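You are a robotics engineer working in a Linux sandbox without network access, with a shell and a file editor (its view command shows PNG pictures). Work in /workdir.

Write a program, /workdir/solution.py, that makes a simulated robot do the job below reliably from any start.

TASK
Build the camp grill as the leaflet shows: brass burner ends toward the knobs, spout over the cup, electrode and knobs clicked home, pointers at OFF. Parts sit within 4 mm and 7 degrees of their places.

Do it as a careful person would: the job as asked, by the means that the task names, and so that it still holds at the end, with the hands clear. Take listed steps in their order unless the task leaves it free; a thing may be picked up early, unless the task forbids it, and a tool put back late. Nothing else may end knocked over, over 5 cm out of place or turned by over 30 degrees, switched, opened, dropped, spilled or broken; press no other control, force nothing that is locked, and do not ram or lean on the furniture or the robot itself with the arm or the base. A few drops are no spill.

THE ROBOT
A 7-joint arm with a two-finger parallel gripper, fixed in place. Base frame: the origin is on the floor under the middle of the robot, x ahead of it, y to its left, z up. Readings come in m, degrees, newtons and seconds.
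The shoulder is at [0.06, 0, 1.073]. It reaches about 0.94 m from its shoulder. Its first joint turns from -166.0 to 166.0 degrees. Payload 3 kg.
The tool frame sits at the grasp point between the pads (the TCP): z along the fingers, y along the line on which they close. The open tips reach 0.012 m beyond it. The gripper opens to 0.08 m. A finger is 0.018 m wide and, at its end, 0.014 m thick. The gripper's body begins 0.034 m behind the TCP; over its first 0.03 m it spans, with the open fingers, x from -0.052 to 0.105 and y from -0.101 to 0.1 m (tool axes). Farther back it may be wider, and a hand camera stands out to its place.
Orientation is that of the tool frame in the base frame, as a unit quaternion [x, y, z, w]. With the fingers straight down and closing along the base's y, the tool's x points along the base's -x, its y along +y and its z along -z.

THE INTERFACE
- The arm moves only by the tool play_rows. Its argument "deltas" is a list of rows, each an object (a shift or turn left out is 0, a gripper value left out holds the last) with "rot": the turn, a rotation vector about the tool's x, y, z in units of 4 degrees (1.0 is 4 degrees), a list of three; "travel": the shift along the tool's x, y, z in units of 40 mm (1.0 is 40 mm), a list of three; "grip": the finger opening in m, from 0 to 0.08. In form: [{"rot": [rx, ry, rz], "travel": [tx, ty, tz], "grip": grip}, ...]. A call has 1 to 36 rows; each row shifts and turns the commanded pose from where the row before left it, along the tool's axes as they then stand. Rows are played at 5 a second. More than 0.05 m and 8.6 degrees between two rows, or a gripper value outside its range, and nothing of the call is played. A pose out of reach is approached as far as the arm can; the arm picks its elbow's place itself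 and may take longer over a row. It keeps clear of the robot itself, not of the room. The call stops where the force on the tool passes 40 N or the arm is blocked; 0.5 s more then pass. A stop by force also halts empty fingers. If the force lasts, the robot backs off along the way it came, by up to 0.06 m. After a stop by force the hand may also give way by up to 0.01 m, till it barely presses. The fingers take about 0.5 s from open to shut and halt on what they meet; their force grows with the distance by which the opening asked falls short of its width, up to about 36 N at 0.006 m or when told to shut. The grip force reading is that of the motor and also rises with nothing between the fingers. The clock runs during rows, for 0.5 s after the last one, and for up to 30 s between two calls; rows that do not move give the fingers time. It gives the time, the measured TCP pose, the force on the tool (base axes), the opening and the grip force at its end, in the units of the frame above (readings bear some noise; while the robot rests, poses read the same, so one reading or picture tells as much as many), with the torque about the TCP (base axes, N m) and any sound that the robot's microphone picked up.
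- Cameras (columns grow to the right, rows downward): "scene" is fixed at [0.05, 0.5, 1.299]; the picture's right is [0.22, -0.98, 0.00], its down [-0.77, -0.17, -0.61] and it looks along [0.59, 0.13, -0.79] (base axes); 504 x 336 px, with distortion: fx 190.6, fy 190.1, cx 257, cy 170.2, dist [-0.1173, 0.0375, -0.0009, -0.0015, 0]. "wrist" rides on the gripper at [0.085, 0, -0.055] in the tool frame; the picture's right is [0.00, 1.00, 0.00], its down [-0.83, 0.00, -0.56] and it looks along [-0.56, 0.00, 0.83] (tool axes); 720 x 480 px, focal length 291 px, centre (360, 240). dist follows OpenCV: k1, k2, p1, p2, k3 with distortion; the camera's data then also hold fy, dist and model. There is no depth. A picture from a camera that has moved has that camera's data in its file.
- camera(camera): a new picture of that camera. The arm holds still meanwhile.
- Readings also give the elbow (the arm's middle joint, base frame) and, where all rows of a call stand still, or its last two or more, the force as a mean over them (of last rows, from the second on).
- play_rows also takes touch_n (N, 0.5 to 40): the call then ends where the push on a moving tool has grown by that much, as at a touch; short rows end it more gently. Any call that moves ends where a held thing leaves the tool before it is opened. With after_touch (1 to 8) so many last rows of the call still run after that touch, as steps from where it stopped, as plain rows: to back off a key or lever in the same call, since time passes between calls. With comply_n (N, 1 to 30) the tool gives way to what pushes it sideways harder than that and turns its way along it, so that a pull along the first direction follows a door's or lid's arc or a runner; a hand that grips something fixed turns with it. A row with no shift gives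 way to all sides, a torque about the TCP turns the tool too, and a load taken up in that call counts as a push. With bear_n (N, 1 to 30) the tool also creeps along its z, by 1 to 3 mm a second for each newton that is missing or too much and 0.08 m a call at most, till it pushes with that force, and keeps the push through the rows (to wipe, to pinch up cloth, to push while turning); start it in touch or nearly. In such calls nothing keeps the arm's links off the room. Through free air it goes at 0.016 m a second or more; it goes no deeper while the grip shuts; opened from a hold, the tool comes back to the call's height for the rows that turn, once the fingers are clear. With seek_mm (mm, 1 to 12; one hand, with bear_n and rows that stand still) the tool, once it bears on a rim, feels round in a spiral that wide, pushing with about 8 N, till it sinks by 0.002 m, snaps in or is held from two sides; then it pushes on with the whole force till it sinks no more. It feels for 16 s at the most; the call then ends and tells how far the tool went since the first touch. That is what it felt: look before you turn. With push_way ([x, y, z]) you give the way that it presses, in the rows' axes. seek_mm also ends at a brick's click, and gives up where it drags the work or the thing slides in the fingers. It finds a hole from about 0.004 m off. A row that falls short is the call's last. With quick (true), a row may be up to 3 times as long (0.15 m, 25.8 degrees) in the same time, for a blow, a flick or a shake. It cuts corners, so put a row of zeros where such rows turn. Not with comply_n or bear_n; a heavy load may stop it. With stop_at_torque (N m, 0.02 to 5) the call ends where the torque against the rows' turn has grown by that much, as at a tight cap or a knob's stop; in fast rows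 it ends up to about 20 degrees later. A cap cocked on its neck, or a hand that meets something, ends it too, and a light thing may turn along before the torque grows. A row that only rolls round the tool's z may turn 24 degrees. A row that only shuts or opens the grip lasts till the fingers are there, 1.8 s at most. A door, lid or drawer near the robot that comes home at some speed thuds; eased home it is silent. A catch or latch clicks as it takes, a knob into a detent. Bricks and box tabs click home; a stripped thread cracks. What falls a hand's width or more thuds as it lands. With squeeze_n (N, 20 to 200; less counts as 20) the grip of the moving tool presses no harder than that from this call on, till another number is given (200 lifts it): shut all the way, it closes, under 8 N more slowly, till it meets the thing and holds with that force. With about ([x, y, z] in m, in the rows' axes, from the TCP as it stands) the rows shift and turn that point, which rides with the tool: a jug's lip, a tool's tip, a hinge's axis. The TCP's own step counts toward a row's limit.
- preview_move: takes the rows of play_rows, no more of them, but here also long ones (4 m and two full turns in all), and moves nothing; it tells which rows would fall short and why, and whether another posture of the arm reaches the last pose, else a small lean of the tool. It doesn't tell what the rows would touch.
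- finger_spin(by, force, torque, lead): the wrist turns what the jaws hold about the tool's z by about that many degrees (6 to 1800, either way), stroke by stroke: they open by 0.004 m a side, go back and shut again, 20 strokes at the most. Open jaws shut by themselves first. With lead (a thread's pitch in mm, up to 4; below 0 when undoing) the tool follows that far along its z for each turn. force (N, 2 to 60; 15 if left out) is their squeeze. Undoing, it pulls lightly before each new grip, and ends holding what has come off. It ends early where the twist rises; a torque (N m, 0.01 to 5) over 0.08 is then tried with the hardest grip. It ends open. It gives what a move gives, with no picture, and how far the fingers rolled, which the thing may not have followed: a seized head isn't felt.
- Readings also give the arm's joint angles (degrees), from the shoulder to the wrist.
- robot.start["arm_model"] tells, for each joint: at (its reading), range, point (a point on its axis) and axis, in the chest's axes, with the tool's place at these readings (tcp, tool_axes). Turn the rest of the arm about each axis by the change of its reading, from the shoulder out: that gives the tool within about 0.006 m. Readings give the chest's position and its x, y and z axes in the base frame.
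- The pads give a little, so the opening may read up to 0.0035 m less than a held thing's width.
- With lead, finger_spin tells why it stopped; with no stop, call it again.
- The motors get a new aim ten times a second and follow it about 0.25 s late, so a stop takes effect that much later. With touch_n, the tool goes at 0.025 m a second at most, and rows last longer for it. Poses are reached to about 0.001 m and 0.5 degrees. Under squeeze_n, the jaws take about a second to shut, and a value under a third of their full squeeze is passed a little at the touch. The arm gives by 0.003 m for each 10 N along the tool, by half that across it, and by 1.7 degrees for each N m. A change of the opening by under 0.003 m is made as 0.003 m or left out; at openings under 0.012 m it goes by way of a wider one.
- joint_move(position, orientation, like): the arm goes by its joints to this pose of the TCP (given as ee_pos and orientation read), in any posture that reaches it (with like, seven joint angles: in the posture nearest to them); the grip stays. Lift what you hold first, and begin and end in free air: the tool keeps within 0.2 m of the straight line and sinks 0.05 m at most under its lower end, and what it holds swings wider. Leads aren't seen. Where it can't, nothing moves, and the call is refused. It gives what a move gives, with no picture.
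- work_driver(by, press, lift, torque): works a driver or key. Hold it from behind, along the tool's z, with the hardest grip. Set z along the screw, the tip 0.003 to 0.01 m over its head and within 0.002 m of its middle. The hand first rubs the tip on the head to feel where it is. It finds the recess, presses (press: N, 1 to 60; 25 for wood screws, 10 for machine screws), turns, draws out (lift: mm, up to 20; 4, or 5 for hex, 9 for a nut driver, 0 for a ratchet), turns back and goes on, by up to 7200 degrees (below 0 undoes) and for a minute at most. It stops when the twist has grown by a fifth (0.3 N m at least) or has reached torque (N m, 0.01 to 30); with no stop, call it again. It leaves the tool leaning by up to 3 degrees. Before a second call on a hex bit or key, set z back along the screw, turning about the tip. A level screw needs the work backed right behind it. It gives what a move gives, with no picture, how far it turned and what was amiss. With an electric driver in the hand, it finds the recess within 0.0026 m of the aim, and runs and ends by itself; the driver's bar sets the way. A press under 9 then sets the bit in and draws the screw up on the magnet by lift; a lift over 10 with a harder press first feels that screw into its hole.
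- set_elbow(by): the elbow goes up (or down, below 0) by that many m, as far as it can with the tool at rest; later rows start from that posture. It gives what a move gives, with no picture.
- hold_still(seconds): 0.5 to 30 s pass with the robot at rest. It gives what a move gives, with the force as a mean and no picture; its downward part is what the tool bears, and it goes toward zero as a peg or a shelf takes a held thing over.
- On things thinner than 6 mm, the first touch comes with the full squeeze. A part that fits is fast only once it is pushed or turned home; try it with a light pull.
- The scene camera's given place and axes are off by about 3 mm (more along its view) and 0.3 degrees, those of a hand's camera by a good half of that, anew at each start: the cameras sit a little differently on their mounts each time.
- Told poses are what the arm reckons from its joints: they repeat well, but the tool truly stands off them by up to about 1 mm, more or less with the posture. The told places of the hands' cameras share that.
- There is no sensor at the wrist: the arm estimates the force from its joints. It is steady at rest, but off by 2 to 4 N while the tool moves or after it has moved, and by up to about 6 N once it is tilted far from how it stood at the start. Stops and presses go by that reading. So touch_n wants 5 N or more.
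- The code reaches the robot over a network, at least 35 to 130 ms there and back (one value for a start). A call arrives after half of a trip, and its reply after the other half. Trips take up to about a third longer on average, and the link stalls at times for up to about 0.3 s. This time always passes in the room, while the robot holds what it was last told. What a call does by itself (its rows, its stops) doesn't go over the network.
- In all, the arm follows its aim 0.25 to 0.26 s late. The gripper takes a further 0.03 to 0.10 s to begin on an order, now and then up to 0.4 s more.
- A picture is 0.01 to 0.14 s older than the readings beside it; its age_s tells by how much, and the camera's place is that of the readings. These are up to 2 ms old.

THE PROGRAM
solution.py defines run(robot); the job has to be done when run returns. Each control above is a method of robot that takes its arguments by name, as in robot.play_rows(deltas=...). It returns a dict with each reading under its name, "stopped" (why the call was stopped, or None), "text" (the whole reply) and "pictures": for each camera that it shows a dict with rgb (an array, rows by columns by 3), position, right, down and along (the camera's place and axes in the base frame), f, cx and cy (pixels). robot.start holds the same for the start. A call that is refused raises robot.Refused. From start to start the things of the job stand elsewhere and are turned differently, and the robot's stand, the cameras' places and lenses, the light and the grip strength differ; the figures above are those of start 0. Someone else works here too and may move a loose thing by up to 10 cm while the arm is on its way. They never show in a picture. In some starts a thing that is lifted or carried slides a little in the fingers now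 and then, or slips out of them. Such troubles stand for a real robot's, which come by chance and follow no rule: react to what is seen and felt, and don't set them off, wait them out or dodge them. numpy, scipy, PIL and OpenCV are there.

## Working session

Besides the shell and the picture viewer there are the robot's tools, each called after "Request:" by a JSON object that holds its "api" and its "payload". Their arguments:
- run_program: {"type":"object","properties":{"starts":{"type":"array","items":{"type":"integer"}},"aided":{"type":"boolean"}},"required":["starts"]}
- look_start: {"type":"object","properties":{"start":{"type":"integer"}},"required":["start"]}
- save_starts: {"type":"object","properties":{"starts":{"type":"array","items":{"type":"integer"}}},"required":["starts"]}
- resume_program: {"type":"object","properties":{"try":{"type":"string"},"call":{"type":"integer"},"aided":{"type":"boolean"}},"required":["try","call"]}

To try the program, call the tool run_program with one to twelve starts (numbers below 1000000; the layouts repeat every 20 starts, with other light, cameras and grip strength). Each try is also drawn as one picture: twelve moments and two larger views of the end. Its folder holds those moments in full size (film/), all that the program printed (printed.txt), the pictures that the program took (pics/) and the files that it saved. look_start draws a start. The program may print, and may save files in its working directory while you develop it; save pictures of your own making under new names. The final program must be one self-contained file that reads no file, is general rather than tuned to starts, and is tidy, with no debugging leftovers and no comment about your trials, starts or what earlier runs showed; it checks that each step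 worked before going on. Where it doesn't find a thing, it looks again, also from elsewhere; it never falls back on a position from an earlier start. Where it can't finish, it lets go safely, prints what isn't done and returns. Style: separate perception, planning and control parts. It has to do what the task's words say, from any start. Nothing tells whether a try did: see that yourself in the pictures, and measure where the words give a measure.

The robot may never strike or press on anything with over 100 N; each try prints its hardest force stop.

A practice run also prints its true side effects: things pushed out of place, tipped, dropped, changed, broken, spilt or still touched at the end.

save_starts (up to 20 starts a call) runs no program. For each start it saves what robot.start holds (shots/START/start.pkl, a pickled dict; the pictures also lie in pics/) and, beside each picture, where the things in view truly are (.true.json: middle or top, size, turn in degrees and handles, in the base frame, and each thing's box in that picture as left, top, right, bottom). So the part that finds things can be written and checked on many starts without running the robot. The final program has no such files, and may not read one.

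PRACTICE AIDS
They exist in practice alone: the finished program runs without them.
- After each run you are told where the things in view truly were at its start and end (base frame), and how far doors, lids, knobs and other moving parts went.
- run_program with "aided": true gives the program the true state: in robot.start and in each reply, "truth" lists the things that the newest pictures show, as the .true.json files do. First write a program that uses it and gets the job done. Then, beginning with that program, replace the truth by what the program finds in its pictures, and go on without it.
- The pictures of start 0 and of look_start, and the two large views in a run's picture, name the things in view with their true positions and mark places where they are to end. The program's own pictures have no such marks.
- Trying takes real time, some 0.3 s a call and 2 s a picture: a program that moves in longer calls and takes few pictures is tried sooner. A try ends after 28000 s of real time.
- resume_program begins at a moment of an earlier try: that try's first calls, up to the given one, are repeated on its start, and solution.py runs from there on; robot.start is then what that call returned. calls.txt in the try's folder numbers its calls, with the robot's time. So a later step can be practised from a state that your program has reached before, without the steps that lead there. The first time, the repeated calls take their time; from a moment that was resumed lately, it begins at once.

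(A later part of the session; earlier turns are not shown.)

```bash
cd /workdir; cat src/80_hands.py
```

```text
# ----------------------------------------------------------------------------
# Control: taking, sliding and putting
# ----------------------------------------------------------------------------

GIVE = 0.3      # how far the arm gives along the tool, in mm for each N


class Handler:
    """Takes parts and puts them down."""

    def __init__(self, scout):
        self.scout = scout
        self.arm, self.world, self.planner = scout.arm, scout.world, scout.planner

    def sink(self, goal, heights, touch=7, way=UP):
        """Comes down in stages, each of which takes out the error left; tells how far short a touch stopped it."""
        for height in heights:
            left = (self.arm.pose - goal)[:3, 3] @ way - height
            if left > -2 and not self.arm.move(shift(*height * way) @ goal, np.clip(left / 6, 1.2, 5), touch_n=touch):
                break
        return (self.arm.pose - goal)[:3, 3] @ way

    def rise(self, goal, way=UP):
        """Eases off along way, and goes on to the goal."""
        clear = shift(*15 * way) @ self.arm.pose
        self.arm.play(self.arm.rows([clear], 4) + self.arm.rows([goal], 12, clear))

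    def withdraw(self, opening):
        """Lets go with the fingers at this opening, and opens them fully once they are clear."""
        self.arm.set_fingers(opening)
        self.rise(self.planner.standoff(self.arm.pose, 60), way_out(self.arm.pose))
        self.arm.set_fingers(80)

    def tool_for(self, pose):
        return pose @ inverse(self.scout.hold)

    def guide(self, poses, step, touch):
        """Takes the held part through the poses."""
        self.arm.play(self.arm.rows([self.tool_for(pose) for pose in poses], step), touch_n=touch)

    def tilt_over(self, pose):
        return tilt_of(inverse(pose) @ self.arm.pose @ self.scout.hold)

    def swing(self, pose, share):
        """Tips the held plate about its far pins to this share of the grip's tilt; other parts stay as they are."""
        tilt = self.scout.grip.tilt
        if tilt:
            shares = np.linspace(min(self.tilt_over(pose) / abs(tilt), 1), share, 9)
            self.guide([raised(pose @ tipped(share * tilt), 1.5 + 2 * share) for share in shares], 15, 14)

    def aim_at(self, thing, planning):
        """Looks at the thing from ever closer; ends just above it, with the plan for it."""
        views, plan = [], None
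        for distance, aside in ((100, thing.kind.aside), (35, 0), (35, 0), (35, 0)):
            plan = planning(thing) or plan
            if plan is None:
                raise Amiss(thing, "can't be gripped where it lies")
            pose = self.planner.standoff(thing.pose @ plan.grip.tool, distance, aside)
            if len(views) > 1 and max(gap(self.arm.pose, pose)) < 8:
                break
            self.scout.travel(pose)
            if len(views) < 3:
                views.append(self.scout.look())
                self.scout.confirm(thing, views)
        return plan

    def slide(self, thing, plan):
        """Draws the thing along the plan's way with the fingertips resting on it."""
        arm, press = self.arm, thing.pose @ plan.grip.tool
        arm.set_fingers(plan.opening)
        if abs(self.sink(press, (12, 4, -5), 5)) < 3.5:
            offset = arm.pose[2, 3] - press[2, 3]
            way = [raised(thing.pose @ step @ plan.grip.tool, offset) for step in plan.way[1:]]
            arm.play(arm.rows(way, 6), bear_n=6, push_way=(-press[2, :3]).tolist())
            thing.pose = raised(arm.pose, -offset) @ inverse(plan.grip.tool)
        self.withdraw(plan.opening)

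    def close_on(self, thing, plan):
        """Brings the fingers round the thing and shuts them."""
        arm, goal = self.arm, thing.pose @ plan.grip.tool
        way = way_out(goal)
        arm.set_fingers(plan.opening)
        self.sink(goal, (14, 6), way=way)
        unloaded, heights = arm.force @ way, (-4,) if plan.grip.bottoms else (0, 0)
        short = self.sink(goal, heights, 6, way)
        if short > 2:
            raise Trouble(f"the fingers met something beside the {thing.kind.name}")
        if arm.force @ way - unloaded > 2 or plan.grip.tilt:
            arm.move(shift(*(0.8 if arm.stopped else 0.8 + short - heights[-1]) * way) @ arm.pose)
        arm.set_fingers(0, squeeze_n=thing.kind.squeeze)
        arm.rest()
        if not -4 - plan.grip.doubt < arm.opening - plan.grip.result.width < 2.5 + plan.grip.doubt / 2:
            raise Trouble(f"the fingers missed the {thing.kind.name}")

    def take(self, thing, planning):
        """Picks the thing up as the planning says; tells where it is to go."""
        arm, scout = self.arm, self.scout
        for _ in range(3):
            plan = self.aim_at(thing, planning)
            if plan.way is None:
                break
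            self.slide(thing, plan)
        else:
            raise Trouble(f"the {thing.kind.name} did not slide free")
        self.close_on(thing, plan)
        error = (inverse(arm.pose) @ thing.pose - inverse(plan.grip.tool))[:3, 3] * (1, 0, 1)
        scout.load, scout.grip = thing, plan.grip.result
        scout.hold = shift(*error) @ inverse(scout.grip.tool)
        thing.pose = arm.pose @ scout.hold
        self.world.things.remove(thing)
        self.swing(thing.pose, 1)
        if not arm.play(arm.rows([thing.pose @ pose for pose in plan.swing], 20), touch_n=14):
            raise Trouble(f"the {thing.kind.name} met something on its way up")
        self.rise(raised(arm.pose, 30))
        scout.look()
        return plan.place

    def hover(self, place):
        """The tool pose that has the held part over the place, clear of the host and the parts in it."""
        host = self.world.base_of(place.host)
        top = max(apply(thing.pose, thing.kind.shape.hull)[:, 2].max() for thing in [host, *self.world.seated_in(host)])
        bottom = apply(place.pose, self.scout.load.kind.shape.hull)[:, 2].min()
        return raised(self.tool_for(place.pose @ tipped(self.scout.grip.tilt)), max(place.entry + 30, top + 15 - bottom))

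    def put(self, place):
        """Brings the held part to the place and lets go of it there."""
        scout, kind, tilt = self.scout, self.scout.load.kind, self.scout.grip.tilt
        host, to_seat = self.world.base_of(place.host), place.seat is not None
        if len(place.swing):
            return self.lay_over(place)
        for aside in (0, 0, 2, -2, 0):
            scout.travel(self.hover(place))
            if not scout.follow(host):
                continue
            scout.travel(self.hover(place))
            self.sink(self.tool_for(place.pose @ tipped(tilt)), (place.entry + 18, place.entry + 10))
            if tilt:
                return self.lay_plate(place.pose)
            self.world.refresh(host, [scout.look()])
            aim = place.pose @ shift(y=aside * bool(place.entry))
            self.guide([aim @ pose for pose in kind.way_in if to_seat], 1.5, 12)
            if self.lower(self.tool_for(aim), place.entry, kind.push * to_seat):
                return self.release(self.arm.pose @ scout.hold)
            self.rise(raised(self.arm.pose, place.entry + 15))
        raise Trouble(f"the {kind.name} did not go in")

    def lay_over(self, place):
        """Sets a hanging part on its end and lays it down, while it pivots in the fingers."""
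        first, *others = [place.pose @ pose for pose in place.swing]
        self.scout.travel(raised(first, 40))
        self.sink(first, (15, 0))
        self.arm.play(self.arm.rows(others, 10), touch_n=20)
        self.release(place.pose)

    def lay_plate(self, pose):
        """Swings the plate down and lets go of it; if it then isn't home, it is taken anew from there."""
        self.swing(pose, 0)
        if self.tilt_over(pose) > 8:
            self.swing(pose, 1)
            self.rise(raised(self.arm.pose, 30))
            raise Trouble("the cooking plate met something on its way down")
        if not self.arm.stopped:
            self.sink(self.tool_for(pose), (-4,))
        self.release(pose)

    def lower(self, goal, entry, push):
        """Lowers the part into its guides, feeling round if it meets a rim; tells whether it is home."""
        arm, clicks = self.arm, self.arm.clicks
        if not entry:
            return self.sink(goal, (6, 2, -6), 5) < 10
        down = (-goal[2, :3]).tolist()
        if self.sink(goal, (entry + 5, entry + 1, 3, -5)) > max(entry - 3, 3.5):
            arm.play([{}] * 8, bear_n=push or 8, seek_mm=3, push_way=down)
        if push and arm.clicks == clicks:
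            arm.play([{}] * 8, bear_n=push, push_way=down)
            arm.move(raised(arm.pose, GIVE * push))
        return -4 < arm.pose[2, 3] - goal[2, 3] < max(3, entry / 3) and (not push or arm.clicks > clicks)

    def put_back(self):
        """Sets the held part down where it came from."""
        pose, tilt = self.scout.load.pose, self.scout.grip.tilt
        self.scout.travel(raised(self.tool_for(pose @ tipped(tilt)), 35))
        if tilt:
            return self.lay_plate(pose)
        self.sink(self.tool_for(pose), (12, 4, -8))
        self.release(self.arm.pose @ self.scout.hold)

    def release(self, pose):
        """Lets go of the held part, which then should be at this pose."""
        thing, self.scout.load = self.scout.load, None
        thing.pose = pose
        self.world.things.append(thing)
        self.withdraw(max(self.scout.grip.width, self.arm.opening) + RELEASE_GAP + 1.5)
```

```bash
cd /workdir; cat src/75_scout.py src/70_arm.py
```

```text
# ----------------------------------------------------------------------------
# Control: travelling and looking
# ----------------------------------------------------------------------------

SHOULDER = np.array([60.0, 0.0, 0.0])
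SURVEY_SPOTS = ((12, 400), (12, 570), (45, 570), (78, 570), (78, 400), (45, 400))    # bearing, range
SURVEY_HEIGHT = 1080.0
SURVEY_TURNS = (-50, 0, 50)     # how the camera is turned in one wide search after the other


def camera_at(position, heading, pitch):
    """The tool pose that has the camera at this position."""
    return shift(*position) @ tool_down(heading, pitch) @ shift(*-NOMINAL_MOUNT[:3, 3])


def bearing(angle):
    return turn(z=angle)[:3, 0]


class NoWay(Trouble):
    """The arm can't get to a pose."""


class Amiss(Trouble):
    """A trouble that calls for a new look at a certain thing."""

    def __init__(self, thing, how="is not where it should be"):
        super().__init__(f"the {thing.kind.name} {how}")
        self.thing = thing


class Scout:
    """Takes the tool and its load through free air, and keeps the world up to date."""

    def __init__(self, arm, world, planner):
        self.arm, self.world, self.planner = arm, world, planner
        self.load, self.hold = None, None       # the held thing and its pose in the tool frame
        self.grip = None                        # how it was taken
        self.wide_searches = 0

    def body(self):
        return self.planner.body(self.arm.opening, self.load and (self.load.kind.shape, self.hold))

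    def travel(self, goal):
        """Goes to the goal; an empty arm that has wound itself up is first unwound high over the table."""
        if abs(self.arm.joints[2]) > 75 and not self.load:
            self._go(camera_at(SHOULDER + 500 * bearing(45) + 1220 * UP, 45, 0))
            with suppress(self.arm.robot.Refused):
                self.arm.take_usual_posture()
        self._go(goal)

    def _go(self, goal):
        arm = self.arm
        if max(gap(arm.pose, goal)) < 4:
            return
        for route in self.planner.routes(arm.pose, arm.joints, goal, self.body(), self.planner.relief()):
            if arm.can_follow([*route, goal]):
                if not arm.take_route(route, goal) or gap(arm.pose, goal)[0] > 10:
                    raise Trouble("the arm was stopped on its way")
                if abs(arm.joints[2]) > 20:
                    arm.raise_elbow()
                return
        raise NoWay("the arm found no way")

    def look(self):
        """A picture; it also tells how a load now sits in the fingers, save the plate, which shows too little."""
        view = self.arm.look()
        if self.load and not self.grip.tilt:
            self.load.support, hold = find_in_hand(view, self.load.kind.shape, self.hold)
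            self.hold = hold if self.load.support > 0.3 else self.hold
        if self.load:
            view.riders.append((self.load.kind.shape, self.hold))
        return view

    def survey(self, turned=0):
        """Pictures of the whole table from above."""
        views = []
        for angle, distance in SURVEY_SPOTS:
            pose = camera_at(SHOULDER + distance * bearing(angle) + SURVEY_HEIGHT * UP, angle + turned, -15)
            if self.world.all(FIREBOX):
                self.travel(pose)
            elif not self.arm.move(pose, 35):
                raise Trouble("the arm was stopped on its way")
            views.append(self.look())
        return views

    def get_bearings(self):
        """Finds all things for the first time, and the camera's true place with the firebox's help."""
        arm, world = self.arm, self.world
        arm.set_fingers(80)
        arm.move(raised(arm.pose, max(0, 1050 - arm.pose[2, 3])))
        views = self.survey()
        table = [SHOULDER + distance * bearing(angle) + TABLE_TOP * UP
                 for angle, distance in grid_of(np.arange(5, 85, 1.5), np.arange(400, 750, 15))]
        arm.lens.white = table_white(views, np.array(table))
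        world.find_furnishings(views)
        if not world.all(FIREBOX):
            raise Trouble("the firebox was not found")
        firebox = world.one(FIREBOX)
        close = []
        for heading in (215, 135, 45, -45):
            self.travel(camera_at(firebox.middle - 70 * bearing(heading) + 215 * UP, heading, -12))
            close.append(self.look())
        firebox.pose = calibrate([views[2], views[5], *close], FIREBOX.shape, firebox.pose)
        for thing in world.things:
            if thing is not firebox:
                world.settle(thing, views)
        world.find_parts(views)
        for tray in world.all(PLATE_TRAY) + world.all(BURNER_TRAY):
            if world.missing():
                world.find_parts([*self.look_round(tray.middle, 260, (-50, 50)), *views])

    def look_from(self, point, distance, ways):
        """Pictures of a point; ways are the tool's headings and pitches."""
        views = []
        for heading, pitch in ways:
            pose = self.planner.viewpoint(point, distance, heading, pitch, self.body())
            if pose is not None:
                with suppress(NoWay):
                    self.travel(pose)
                    views.append(self.look())
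        return views or [self.look()]

    def look_round(self, point, distance, turns):
        """Pictures of a point from nearly above, with the camera turned by these angles from facing outward."""
        outward = np.degrees(np.arctan2(point[1], point[0] - SHOULDER[0]))
        return self.look_from(point, distance, [(outward + angle, -12) for angle in turns])

    def look_closely(self, shape, pose):
        """Pictures of a thing from above and slantwise from both its sides."""
        middle = apply(pose, shape.middle)
        return self.look_round(middle, 140, (0,)) + self.look_from(middle, 150, [(yaw_of(pose) + 90 * side, 12) for side in SIDES])

    def confirm(self, thing, views):
        if not self.world.refit(thing, views):
            raise Amiss(thing)

    def follow(self, host):
        """Checks that a thing is where it was, and looks for it if it is not; tells whether it was."""
        views = [self.look()]
        if not self.world.in_view(host, views) or self.world.refit(host, views):
            return True
        self.arm.move(raised(self.arm.pose, 60))
        if host.kind.grips or not self.world.find_moved(host, [*views, self.look()]):
            raise Amiss(host)
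        return False

    def take_stock(self, views):
        """Checks all that the views show, and looks closer at what seems amiss; tells which kinds went missing.

        A part that is gone is forgotten, and one that is off its seat is loose again.
        """
        world, gone = self.world, []
        for thing in sorted(world.things, key=lambda thing: bool(thing.kind.grips)):
            if not world.in_view(thing, views) or world.as_noted(thing, views):
                continue
            if not thing.kind.grips:
                world.find_moved(thing, views)
                continue
            close = self.look_round(thing.middle, 150, (-45, 45)) if thing.seat is not None else views
            if thing.seat is not None:
                world.refresh(world.one(FIREBOX), close)
            if not world.refit(thing, close):
                world.things.remove(thing)
                gone.append(thing.kind)
            elif not world.sits_well(thing):
                thing.seat = None
        return [kind for kind in ORDER if kind in gone]

    def search(self, kinds, views, centre, half_width, needed):
        """Looks for missing parts in the views, and at the likeliest finds from close by."""
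        world = self.world
        for kind in kinds:
            finds = []
            for quality, pose in world.strays(kind, views, centre, half_width, 4):
                if kind in world.missing() and quality > WORTH_A_LOOK:
                    close = self.look_closely(kind.shape, pose)
                    finds += world.strays(kind, [*close, *views], apply(pose, kind.shape.middle), 45, 1, [pose])
                    world.add(kind, finds, SURELY_FOUND)
            world.add(kind, sorted(finds, key=merit, reverse=True), needed)

    def track_down(self, point):
        """Brings the world up to date round a point, and over the whole table if a part is still missing.

        What has fallen is looked for first, since it may hide other things.
        """
        world = self.world
        views = self.look_round(point, 220, (0, -75, 75))
        self.search(world.missing(), views, point, 170, FOUND)
        self.search(self.take_stock(views), views, point, 170, FOUND)
        if world.missing():
            self.wide_searches += 1
            views = self.survey(SURVEY_TURNS[self.wide_searches % len(SURVEY_TURNS)])
            self.take_stock(views)
            world.find_furnishings(views)
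            world.find_parts(views, SURELY_FOUND)
            self.search(world.missing(), views, *WORK_AREA, FOUND)
# ----------------------------------------------------------------------------
# Control: the robot's tools in mm and degrees
# ----------------------------------------------------------------------------

class Trouble(Exception):
    """A step did not go as it should."""


class Dropped(Trouble):
    """The held thing left the fingers."""


def row_between(a, b):
    twist = to_twist(inverse(a) @ b)
    return {"travel": (twist[:3] / 40).tolist(), "rot": (twist[3:] / 4).tolist()}


class Arm:
    """Moves the tool along poses, works the fingers and takes pictures."""

    def __init__(self, robot):
        self.robot = robot
        self.kinematics = Kinematics(robot.start["arm_model"], robot.start["chest position"])
        self.lens = Lens()
        self.camera_offsets = []
        self.clicks = 0
        self._note(robot.start)

    def _note(self, reply):
        self.reply = reply
        rotation = Rotation.from_quat(reply["orientation"]).as_matrix()
        self.pose = frame(rotation, 1000 * np.array(reply["ee_pos"]))
        self.joints = np.array(reply["joint angles"], float)
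        self.opening = 1000 * reply["gripper_width"]
        self.force = np.array(reply["contact_force"], float)
        self.stopped = reply["stopped"]
        self.clicks += any(sound in str(reply.get("heard")) for sound in ("click", "snap"))

    def play(self, rows, **options):
        """Plays the rows; tells whether they ran to their end."""
        for first in range(0, len(rows), 36):
            self._note(self.robot.play_rows(deltas=rows[first:first + 36], **options))
            if "left the tool" in str(self.stopped):
                raise Dropped("a part slipped from the fingers")
            if self.stopped:
                return False
        return True

    def rows(self, poses, step, start=None):
        """Rows of at most step mm through the poses."""
        rows, last = [], self.pose if start is None else start
        for pose in poses:
            distance, angle = gap(last, pose)
            count = int(max(distance / step, angle / 8.3)) + 1
            between = [blend(last, pose, k / count) for k in range(count + 1)]
            rows += [row_between(a, b) for a, b in zip(between[:-1], between[1:])]
            last = pose
        return rows

    def move(self, pose, step=20.0, **options):
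        return self.play(self.rows([pose], step), **options)

    def can_follow(self, poses):
        rows = [row_between(a, b) for a, b in zip([self.pose, *poses], poses)]
        return "row" not in str(self.robot.preview_move(deltas=rows).get("would fall short"))

    def take_route(self, route, goal):
        """Up to the route, along it and down to the goal, with a pause at each corner."""
        rise, fall = (abs(a[2, 3] - b[2, 3]) > 3 for a, b in ((self.pose, route[0]), (route[-1], goal)))
        return self.play(self.rows(route[:1], 18) + [{}] * int(rise) + self.rows(route[1:], 35, route[0])
                         + [{}] * int(fall) + self.rows([goal], 18, route[-1]))

    def raise_elbow(self):
        self._note(self.robot.set_elbow(by=0.25))

    def take_usual_posture(self):
        """Comes back to the tool's present pose by way of the joints."""
        like = self.kinematics.solve([self.pose])[0][0].tolist()
        self._note(self.robot.joint_move(position=self.reply["ee_pos"], orientation=self.reply["orientation"], like=like))

    def set_fingers(self, opening, **options):
        self.play([{"grip": float(np.clip(opening, 0, 80)) / 1000}], **options)

    def rest(self, seconds=0.5):
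        self._note(self.robot.hold_still(seconds=seconds))

    def look(self):
        """A wrist picture. Its camera data tell the tool's pose more finely than the readings."""
        self.rest()
        picture = self.robot.camera(camera="wrist")["pictures"]["wrist"]
        axes = np.array([picture["right"], picture["down"], picture["along"]]).T
        camera = frame(Rotation.from_matrix(axes).as_matrix(), 1000 * np.array(picture["position"]))
        tool = camera @ inverse(NOMINAL_MOUNT)
        self.camera_offsets.append(tool[:3, 3] - self.pose[:3, 3])
        self.pose = shift(*-np.mean(self.camera_offsets, 0)) @ tool
        return View(picture, self.pose, self.opening, self.lens)
```

```bash
cd /workdir; cat src/25_kinds.py src/40_world.py
```

```text
# ----------------------------------------------------------------------------
# Models: how each kind of thing rests, is gripped and is seated
# ----------------------------------------------------------------------------

def tool_down(heading, pitch=0.0):
    """Fingers down with the camera looking toward heading; pitch leans the fingers that way."""
    return turn(z=heading) @ turn(y=180 - pitch)


@dataclass(eq=False)
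class Grip:
    tool: np.ndarray            # the tool's pose in the part's frame
    width: float
    cost: float = 0.0
    tilt: float = 0.0           # how far the part is tipped up while it is carried
    bottoms: bool = False       # the fingertips go down till they touch
    doubt: float = 0.0          # by how much the part may turn out narrower
    becomes: "Grip" = None      # the grip that results, if the fingers turn the part as they shut

    @property
    def result(self):
        return self.becomes or self


@dataclass(eq=False)
class Kind:
    name: str
    shape: Shape
    count: int = 1
    span: float = 360.0         # the turn after which it looks the same
    round: bool = False
    packed: tuple = (frame(),)  # how it may lie in its tray
    rests: tuple = (frame(),)   # how it may lie on a level top
    falls: tuple = ()           # in which attitudes it is looked for after a fall
    floor: float = None         # the height of its floor, if parts may be laid on that
    grips: tuple = ()
    spare_grips: tuple = ()     # those that only serve to lay it down elsewhere
    presses: tuple = ()         # where the fingertips may rest on it to slide it
    seats: tuple = ()           # its places in the firebox's frame
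    stands: tuple = ()          # places there from which a lying one can be taken to its seat
    entry: float = 0.0          # how far above its seat it meets its guides
    way_in: tuple = ()          # the poses through which it goes into its guides, in the seat's frame
    aside: float = 0.0          # how far from the side the first close look is taken
    squeeze: float = 200.0
    push: float = 0.0           # the force that clicks it home


def turned_alike(kind, pose, step=30):
    """The poses at which a part sits just as well as at this one; a round one is turned in steps."""
    return [pose @ turn(z=angle) for angle in np.arange(0, 360, step if kind.round else kind.span)]


def pinches(points, headings, width, pitches=(0,), cost=0.0, reach_cost=0.01):
    """Grips from above; those near the part's middle and with an upright tool cost least."""
    return [Grip(shift(*point) @ tool_down(heading, pitch), width,
                 cost + reach_cost * np.hypot(*point[:2]) + abs(pitch) / 30)
            for point in points for heading in headings for pitch in pitches]


def rolled(*angles, spins=(0,)):
    return [turn(x=angle) @ turn(z=spin) for angle in angles for spin in spins]


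def lying(rest, grips):
    """Grips that are told for a part lying as in rest, in the part's own frame."""
    return [replace(grip, tool=inverse(rest) @ grip.tool) for grip in grips]


ALONG_Y, ALONG_X, ALL_ROUND = (0, 180), (90, 270), range(0, 360, 30)
LEANS = (0, -10, 10, -20, 20)
ON_ITS_SIDE = shift(0, 22, 6.5) @ turn(x=90)


def electrode_kind():
    """A lying electrode is first stood in a post. A hemmed-in one is pinched by its ends, above its pins."""
    across = [Grip(shift(0, -along, 14 + abs(pitch) / 6.5) @ tool_down(90, pitch), 13, abs(pitch) / 30 + abs(along - 2) / 10)
              for along in (2, 6, -2) for pitch in (0, -10, 10, 20)]
    off_middle = [Grip(shift(0, -along, FINGER_TIP + tip) @ tool_down(heading), 13, abs(along) / 10 + tip / 5)
                  for along in (1, 6, 10, 14, 17, -4, -8, -12, -15) for heading in ALONG_X for tip in (2, 5, 8)]
    by_ends = [Grip(shift(0, -0.75, 6.5) @ tool_down(heading, pitch) @ shift(aside, 0, -FINGER_TIP - above), 26.5,
                    above + abs(pitch) / 40 + (aside / 6) ** 2, bottoms=True)
               for heading, pitch, above, aside in grid_of(ALONG_Y, range(-30, 31, 10), (2.8, 4.2), (0, -3.5, 3.5, -6, 6))]
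    return Kind("electrode", electrode_shape(), round=True, packed=(shift(z=2), ON_ITS_SIDE), rests=(ON_ITS_SIDE,),
                falls=rolled(0, 25, 50, 70, 90, 110, 130, 155, 180),
                grips=pinches([(0, 0, 29)], ALL_ROUND, 13, (0, -15, 15)) + lying(ON_ITS_SIDE, across),
                spare_grips=lying(ON_ITS_SIDE, off_middle + by_ends), seats=(shift(0, 0, 22.5),), entry=9, push=25,
                stands=[shift(x, y, POST_TOP - 9.5) for x, y in POSTS])


def tipped(angle):
    """The plate in its own frame, opened like a lid about its back pins, or its front pins for an angle below 0."""
    hinge = shift(0, 78 * np.sign(angle), 2.5)
    return raised(hinge, 10 * np.sin(np.radians(abs(angle)))) @ turn(x=-angle) @ inverse(hinge)


def plate_grips():
    """Held level by its rim the plate pries the fingers open, so it is carried hanging."""
    return [Grip(shift(x, 86 * side, 26) @ tool_down(heading), 4, (40 - tilt) / 8 + (x / 25) ** 2, -side * tilt, True)
            for x, side in ((0, 1), (-25, 1), (25, 1), (-20, -1), (20, -1), (-35, -1), (35, -1))
            for heading in ALONG_Y for tilt in (40, 34, 28, 22, 15)]


def scoop(grip, angle):
    """The grip for a guard that lies flat: one finger comes in under its top edge and lifts it to the other."""
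    edge = shift(0, 0, 68)
    tool = edge @ turn(x=-angle) @ shift(0, 34.5 * np.sign(angle)) @ inverse(edge) @ grip.tool
    return Grip(tool, 72, grip.cost + 2, becomes=grip)


def guard_kind(name, length):
    """A guard has little play lengthwise: one corner goes in first and is slid to its channel's end.

    One that lies flat is pinched by its edges and laid across a corner of the plate, to be scooped up from there.
    """
    seats, corner = GUARD_SEATS[length], shift(length / 2)
    slanted = corner @ turn(y=np.degrees(7 / length)) @ inverse(corner)
    way_in = [shift(x, 0, z) @ slanted for x, z in ((-3, 26), (-3, 18), (2.2, 18))] + [shift(2.2, 0, 10), shift(0, 0, 8)]
    points = grid_of(np.linspace(22 - length / 2, length / 2 - 22, 7), (0,), (61,))
    grips = [grip for pitch in (12, 22, 0, -12, 32, -22, 42)
             for grip in pinches(points, ALONG_Y, 2.8, (pitch,), (abs(pitch - 12) - abs(pitch)) / 30, 0.025)]
    scoops = [scoop(grip, angle) for grip in grips for angle in (20, -20, 31, -31) if abs(grip.tool[0, 3]) < 30]
    flat = [shift(z=1.4) @ turn(x=90) @ turn(z=angle) @ shift(z=-34) for angle in (0, 180)]
    by_edges = [Grip(shift(x, 34 * np.sign(roll), tip) @ turn(x=roll) @ shift(0, -34 * np.sign(roll), FINGER_TIP) @ tool_down(heading),
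                     68 - roll ** 2 / 120, abs(x) / 15 + tip / 2 + abs(roll) / 20, bottoms=True)
                for x, heading, tip, roll in grid_of((0, -15, 15, -30, 30), ALONG_Y, (0.8, 1.8), (0, -7, 7, -14, 14))]
    presses = pinches([(0, 0, 2.8 + FINGER_TIP)], ALONG_X, 60) + pinches([(0, 0, 2.8 + FINGER_TIP)], ALONG_Y, 20, cost=0.5)
    stands = [shift(105 * x, 75 * y, PLATE_SEAT + 30) @ turn(z=np.degrees(np.arctan2(x, -y)) + skew) @ flat[0]
              for x, y, skew in grid_of(SIDES, SIDES, (0, -20, 20, -40, 40))]
    return Kind(name, guard_shape(length), len(seats), 180, rests=rolled(90, -90), grips=grips + scoops,
                falls=rolled(0, 15, 30, 45, 90, 135, 150, 165),
                spare_grips=lying(flat[0], by_edges) + lying(flat[1], by_edges),
                presses=lying(flat[0], presses) + lying(flat[1], presses),
                seats=seats, stands=stands, entry=22, way_in=way_in, aside=60)


PLATE_SEAT = 73.3
FIREBOX = Kind("firebox", firebox_shape())
LEAFLET = Kind("leaflet", leaflet_shape())
BURNER_TRAY = Kind("burner tray", tray_shape(260, 130), floor=TRAY_FLOOR)
PLATE_TRAY = Kind("plate tray", tray_shape(270, 190, holder=True), floor=TRAY_FLOOR)
ELECTRODE = electrode_kind()
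BURNER = Kind("burner", burner_shape(), 2, rests=rolled(0, 90, 180, 270), falls=rolled(0, 35, -35, 90, 180, 270),
              grips=pinches(grid_of((0, -20, 20, -40, 40), (0,), (16,)), ALONG_Y, 20, LEANS),
              presses=[press for rest, top in zip(rolled(0, 90, 180, 270), (8, 10, 8, 10)) for press in lying(
                  rest @ shift(z=-8), pinches(grid_of((-12, 30, -55), (0,), (top + FINGER_TIP,)), ALONG_X, 50, LEANS))],
              seats=[shift(0, 45 * side, 29) for side in SIDES], entry=11)
SHIELD = Kind("flame shield", shield_shape(), 2, 180, rests=rolled(0, 156, -156), falls=rolled(0, 30, 70, 120, 156),
              grips=pinches(grid_of((0, -25, 25, -50, 50), (0,), (14,)), ALONG_Y, 40)
              + pinches(grid_of((0, -25, 25, -50, 50), (0,), (15.2,)), ALONG_Y, 40, (-10, 10), 0.6),
              presses=pinches([(0, 14 * side, 16.7 + FINGER_TIP) for side in SIDES], ALONG_X, 70, LEANS)
              + [press for side in SIDES for press in lying(turn(x=156 * side) @ shift(0, -9.2 * side, -13.2),
                                                            pinches([(0, 0, FINGER_TIP)], ALONG_X, 70, LEANS))],
              seats=[shift(0, 45 * side, 52) for side in SIDES], entry=10)
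CUP = Kind("grease cup", cup_shape(), span=180,
           rests=rolled(0, 180) + rolled(90, spins=(0, 90, 180, 270)), falls=rolled(0, 180) + rolled(30, 60, 90, spins=(0, 90)),
           grips=pinches([(0, 0, 31)], ALONG_X, 55.2, LEANS)
           + pinches([(-27, 0, 31), (27, 0, 31)], ALONG_X, 1.2, LEANS, 1.0)
           + pinches([(0, -19, 31), (0, 19, 31)], ALONG_Y, 1.2, LEANS, 1.0),
           seats=(shift(0, -118, 29),), entry=16, squeeze=20)
KNOB = Kind("knob", knob_shape(), 2,
            rests=rolled(0, 131, -131, 180) + rolled(90, spins=range(0, 360, 5)),
            falls=rolled(0, 131, 180) + rolled(35, spins=(0, 90, 180, 270)) + rolled(90, spins=range(0, 180, 30)),
            grips=pinches([(0, 0, 31.8)], ALONG_Y, 11) + pinches([(0, 0, 32.6)], ALONG_Y, 11, (-10, 10), 0.8),
            spare_grips=pinches([(0, 0, 15)], ALL_ROUND, 33, cost=1.5),
            seats=[shift(165, 45 * side, 61.5) for side in SIDES], entry=14, push=25)
PLATE = Kind("cooking plate", plate_shape(), floor=12.7, grips=plate_grips(), seats=(shift(z=PLATE_SEAT),), entry=9)
SHORT_GUARD = guard_kind("short wind guard", 130)
LONG_GUARD = guard_kind("long wind guard", 190)

ORDER = (ELECTRODE, BURNER, SHIELD, CUP, KNOB, PLATE, LONG_GUARD, SHORT_GUARD)
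# ----------------------------------------------------------------------------
# Perception: what stands where
# ----------------------------------------------------------------------------

SURELY_FOUND, FOUND, STILL_THERE, WORTH_A_LOOK = 0.58, 0.45, 0.38, 0.22
HELD_FAST, WRENCHED = (0.3, 0.2, 0.4, 0.15, 0.15, 0.2), (0.4, 0.3, 1.0, 0.3, 1.0, 0.3)
SLID, PIVOTED = (0.05, 0.2, 2.0, 0.15, 0.05, 0.2), (0.05, 0.2, 0.1, 0.15, 2.0, 0.2)
UNMOVED, STANDING = (0.3, 0.3, 0.1, 0.02, 0.02, 0.05), (5, 5, 0.3, 0.05, 0.05, 4)
ASKEW = (5, 5, 3, 3, 3, 4)
ROUND_ABOUT = np.vstack([ring_points(np.zeros(3), UP, radius, count)[0] for radius, count in ((7, 6), (14, 10))])
WORK_AREA = (400.0, 380.0), 620.0
CLIPS = [(tray, guard, shift(x, y, TRAY_FLOOR)) for tray, guard, length
         in ((PLATE_TRAY, LONG_GUARD, 190), (BURNER_TRAY, SHORT_GUARD, 130)) for x, y in GUARD_CLIPS[length]]
PACKED_IN = {PLATE: PLATE_TRAY, CUP: PLATE_TRAY, KNOB: PLATE_TRAY, ELECTRODE: PLATE_TRAY,
             SHIELD: BURNER_TRAY, BURNER: BURNER_TRAY}


def as_handed_over(kind):
    """A tray with the wind guards in its clips."""
    shape = Shape(4)
    shape.attach(kind.shape, frame(), True)
    for tray, guard, clip in CLIPS:
        if tray is kind:
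            shape.attach(guard.shape, clip, True)
    return replace(kind, shape=shape)


@dataclass(eq=False)
class Thing:
    kind: Kind
    pose: np.ndarray
    seat: int = None            # the number of the kind's seat, once it is in place
    support: float = 0.0

    @property
    def middle(self):
        return apply(self.pose, self.kind.shape.middle)


class World:
    """The things on the table, as last seen."""

    def __init__(self):
        self.things = []
        self.filled = set()     # the seats that parts have been put in: (kind, number)

    def all(self, kind):
        return [thing for thing in self.things if thing.kind is kind]

    def one(self, kind):
        return next(iter(self.all(kind)), None)

    def loose(self, kind):
        return [thing for thing in self.all(kind) if thing.seat is None]

    def free_seats(self, kind):
        return [seat for seat in range(len(kind.seats)) if all(thing.seat != seat for thing in self.all(kind))]

    def others(self, *left_out):
        return [(thing.kind.shape, thing.pose) for thing in self.things if thing not in left_out]

    def seat_pose(self, kind, seat):
        return self.one(FIREBOX).pose @ kind.seats[seat]

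    def seated_in(self, thing):
        return [part for part in self.things if part.seat is not None and thing.kind is FIREBOX]

    def base_of(self, thing):
        return thing if thing.seat is None else self.one(FIREBOX)

    def lying_on(self, thing):
        """The loose parts whose middles are over the firebox, a tray or the plate."""
        if thing.kind is not FIREBOX and not thing.kind.floor:
            return []
        low, high = thing.kind.shape.hull.min(0), thing.kind.shape.hull.max(0) + (0, 0, 100)
        middles = {part: apply(inverse(thing.pose), part.middle) for part in self.things
                   if part.kind.grips and part.seat is None and part is not thing}
        return [part for part, middle in middles.items() if ((middle > low) & (middle < high)).all()]

    def place(self, thing, pose):
        """Notes a thing's new pose; the parts in it go along, and those on it if it has truly moved."""
        for part in self.seated_in(thing) + self.lying_on(thing) * int(gap(pose, thing.pose)[0] > 2.5):
            part.pose = pose @ inverse(thing.pose) @ part.pose
        thing.pose = pose

    def scene(self, thing, marked=(PLATE,)):
        """The thing's shape, and what else there is. The firebox or a tray is one body with the parts in it."""
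        is_tray = thing.kind in (PLATE_TRAY, BURNER_TRAY)
        parts, shape = self.lying_on(thing) if is_tray else self.seated_in(thing), Shape(4)
        for part in [thing, *parts]:
            shape.attach(part.kind.shape, inverse(thing.pose) @ part.pose, part is thing or is_tray or part.kind in marked)
        return shape, self.others(thing, *parts)

    def refit(self, thing, views, reach=8):
        """Fits a thing anew near where it was last seen; tells whether it is there."""
        def fitted(guess, slack, doubt):
            pose = fit_pose(views, shape, guess, slack, (reach, (reach + 3) / 2, 3, 2, 2), others)
            return support(views, shape, pose, others, 0.75) - doubt, pose

        (shape, others), is_part = self.scene(thing), bool(thing.kind.grips)
        guesses = [(thing.pose, 0.0)]
        if is_part and thing.kind.span > 180 and thing.seat is None:
            guesses.append((half_turned(shape, thing.pose), 0.02))
        slacks = [(STANDING, 0.0), (ASKEW, 0.12)] if is_part else [(UNMOVED, 0.0), (STANDING, 0.06)]
        found = [fitted(guess, slack, doubt + handicap) for (guess, handicap), (slack, doubt) in product(guesses, slacks)]
        if max(quality for quality, _ in found) < SURELY_FOUND and reach > 4:
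            found += [fitted(shift(*offset) @ thing.pose, STANDING, 0.1) for offset in ROUND_ABOUT]
            found += [fitted(raised(thing.pose, height), ASKEW, 0.12) for height in (-12, -6, 6, 12) if is_part]
        thing.support, pose = max(found, key=lambda entry: entry[0])
        if thing.support > STILL_THERE:
            self.place(thing, pose)
            if len(views) > 1 and any(part.kind is PLATE for part in self.seated_in(thing)):
                self._fit_under_plate(thing, views)
        return thing.support > STILL_THERE

    def refresh(self, thing, views):
        """Takes out a small error in a thing's pose, if the views show enough of it."""
        if self.in_view(thing, views):
            self.refit(thing, views, 4)

    def _fit_under_plate(self, firebox, views):
        """The plate has play on its posts; views from several sides tell where the firebox itself is."""
        (shape, others), plate = self.scene(firebox, ()), self.one(PLATE)
        poses = [fit_pose(views, shape, firebox.pose @ shift(x, y), UNMOVED, (3, 2, 2), others, anchor=firebox.pose)
                 for x, y in grid_of((0, -2, 2), (0, -2, 2))]
        plate_pose = plate.pose
        self.place(firebox, max(poses, key=lambda pose: edge_support(views, shape, pose, others)[0]
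                                - 0.02 * gap(pose, firebox.pose)[0]))
        plate.pose = plate_pose

    def add(self, kind, found, needed=FOUND):
        """Notes the finds that are good enough. One in a seat counts as seated, unless it has yet to be clicked home."""
        for quality, pose in found:
            if quality > needed and len(self.all(kind)) < kind.count:
                if not any(overlap(kind.shape, thing.pose, pose) for thing in self.all(kind)):
                    seats = [seat for seat in self.free_seats(kind) if self.sits_well(Thing(kind, pose, seat), 2)
                             and (not kind.push or (kind, seat) in self.filled)]
                    self.things.append(Thing(kind, pose, *seats[:1]))

    def find_furnishings(self, views):
        """Finds the firebox, the leaflet and the two trays."""
        overview = Overview(views, *WORK_AREA, 4.0)
        for kind in (FIREBOX, LEAFLET):
            if not self.all(kind):
                self.add(kind, candidates(overview, kind, [shift(z=TABLE_TOP)], self.others(), 4))
        kinds = [kind for kind in (PLATE_TRAY, BURNER_TRAY) if not self.all(kind)]
        options = [candidates(overview, as_handed_over(kind), [shift(z=TABLE_TOP)], self.others(), 4) for kind in kinds]
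        choices = [choice for choice in product(*options)
                   if len(choice) < 2 or not overlap(PLATE_TRAY.shape, choice[0][1], choice[1][1])]
        best = max(choices, key=lambda choice: sum(quality for quality, _ in choice), default=())
        for kind, (quality, pose) in zip(kinds, best):
            self.add(kind, [(quality + 0.1, pose)])

    def settle(self, thing, views):
        """Fits a tray or the leaflet closely, before anything has been taken from it."""
        shape, others = as_handed_over(thing.kind).shape, self.others(thing)
        poses = [fit_pose(views, shape, thing.pose @ shift(x, y), RESTING, (3, 2, 2), others)
                 for x, y in grid_of((0, -3, 3), (0, -3, 3))]
        thing.pose = max(poses, key=lambda pose: edge_support(views, shape, pose, others)[0])

    def clips(self, kind):
        return [self.one(tray).pose @ clip for tray, guard, clip in CLIPS if guard is kind and self.all(tray)]

    def find_parts(self, views, needed=FOUND):
        """Looks for the parts that are missing, in and round the trays they are packed in."""
        for kind in self.missing():
            self.add(kind, ranked(views, kind, self.clips(kind), self.others()), needed)
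        overviews = {tray: Overview(views, self.one(tray).pose[:3, 3], 300, 2.0)
                     for tray in (PLATE_TRAY, BURNER_TRAY) if self.all(tray)}
        for kind, tray in PACKED_IN.items():
            if tray in overviews and len(self.all(kind)) < kind.count:
                rests = [raised(rest, TABLE_TOP + TRAY_FLOOR) for rest in kind.packed]
                self.add(kind, candidates(overviews[tray], kind, rests, self.others()), needed)

    def missing(self):
        return [kind for kind in ORDER if len(self.all(kind)) < kind.count]

    def in_view(self, thing, views):
        shape, others = self.scene(thing)
        return edge_support(views, shape, thing.pose, others)[1] > min(len(shape.points) / 2, 150)

    def find_moved(self, thing, views):
        """Looks for the firebox, a tray or the leaflet round where it stood; tells whether it was found."""
        shape, others = self.scene(thing)
        found = candidates(Overview(views, thing.pose[:3, 3], 360, 3.0), replace(thing.kind, shape=shape),
                           [shift(z=TABLE_TOP)], others if thing.kind is FIREBOX else [])
        found = [pose for quality, pose in found if gap(pose, thing.pose)[0] < 160 and quality > STILL_THERE]
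        if found:
            turned = thing.kind.floor and gap(found[0], thing.pose)[1] > 90
            self.place(thing, found[0] @ turn(z=180 * bool(turned)))
        return bool(found)

    def strays(self, kind, views, centre, half_width, number, guesses=()):
        """Where a part may be that has fallen any way up on whatever is near: (support, pose), likeliest first."""
        shape, others = kind.shape, self.others()
        views, size = [unexplained(view, others) for view in views], np.ptp(shape.hull, axis=0).max()
        overview, relief = Overview(views, centre, half_width + size / 2, 4.0 if size > 100 else 2.5), Relief(others, 0)
        found = [entry for rest in kind.falls for entry in overview.fallen_poses(
            shape, rest, 360, relief, size > 100, 3 * number)]
        guesses = [*guesses, *self.clips(kind), *(self.one(FIREBOX).pose @ pose for pose in (*kind.seats, *kind.stands)),
                   *(pose for _, pose in sorted(found, key=merit, reverse=True)[:120])]
        finds = distinct(shape, [weighed(views, shape, guess, others) for guess in guesses
                                 if np.abs(apply(guess, shape.middle)[:2] - centre[:2]).max() < half_width])
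        finds = distinct(shape, [make_out(views, shape, pose, others) for _, pose in finds[:number]])
        return [(support(views, shape, pose, others, 0.6) * min(1.0, evidence / 60),
                 max(turned_alike(kind, pose, 2), key=lambda alike: alike[2, 1]) if kind.round else pose) for evidence, pose in finds]

    def as_noted(self, thing, views):
        return self.refit(thing, views) and self.sits_well(thing)

    def sits_well(self, thing, within=3.5):
        """Whether a part that was seated is still near enough to its seat."""
        if thing.seat is None:
            return True
        shape, seat = thing.kind.shape, self.seat_pose(thing.kind, thing.seat)
        angle = min(gap(thing.pose, pose)[1] for pose in turned_alike(thing.kind, seat, 2))
        return np.linalg.norm(thing.middle - apply(seat, shape.middle)) < within and angle < 6


def find_in_hand(view, shape, expected):
    """How well the picture bears out a held thing, and its pose in the tool frame.

    It may have slid down or pivoted; one picture tells these apart only if each is tried by itself first.
    """
    def fitted(x, z, angle, slack, doubt):
        guess = pivot @ shift(x, 0, z) @ turn(y=angle) @ inverse(pivot) @ view.tool @ expected
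        pose = fit_pose([view], shape, guess, slack, (4, 4, 3, 2, 2), pivot=pivot)
        return support([view], shape, pose, colourless=0.75) - doubt, inverse(view.tool) @ pose

    pivot = view.tool @ turn(y=np.degrees(np.arctan2(-view.tool[2, 0], -view.tool[2, 2])))
    found = [fitted(0, 0, 0, HELD_FAST, 0.0), *(fitted(0, z, 0, SLID, 0.07) for z in (-4, -2, 1, 2.5, 4, 6, 8, 10, 12)),
             *(fitted(0, 0, angle, PIVOTED, 0.1) for angle in (-12, -8, -5, -2.5, 2.5, 5, 8, 12))]
    if max(found, key=merit)[0] < 0.65:
        found += [fitted(x, z, angle, WRENCHED, 0.15 + abs(x) / 100)
                  for x, z, angle in grid_of((0, -2.5, 2.5, -5, 5, -8, 8), (-3, 0, 3, 6), (-12, -6, 0, 6, 12))]
        found += [fitted(0, 0, angle * side, WRENCHED, 0.15) for angle in range(16, 60, 5) for side in SIDES]
    return max(found, key=merit)
```

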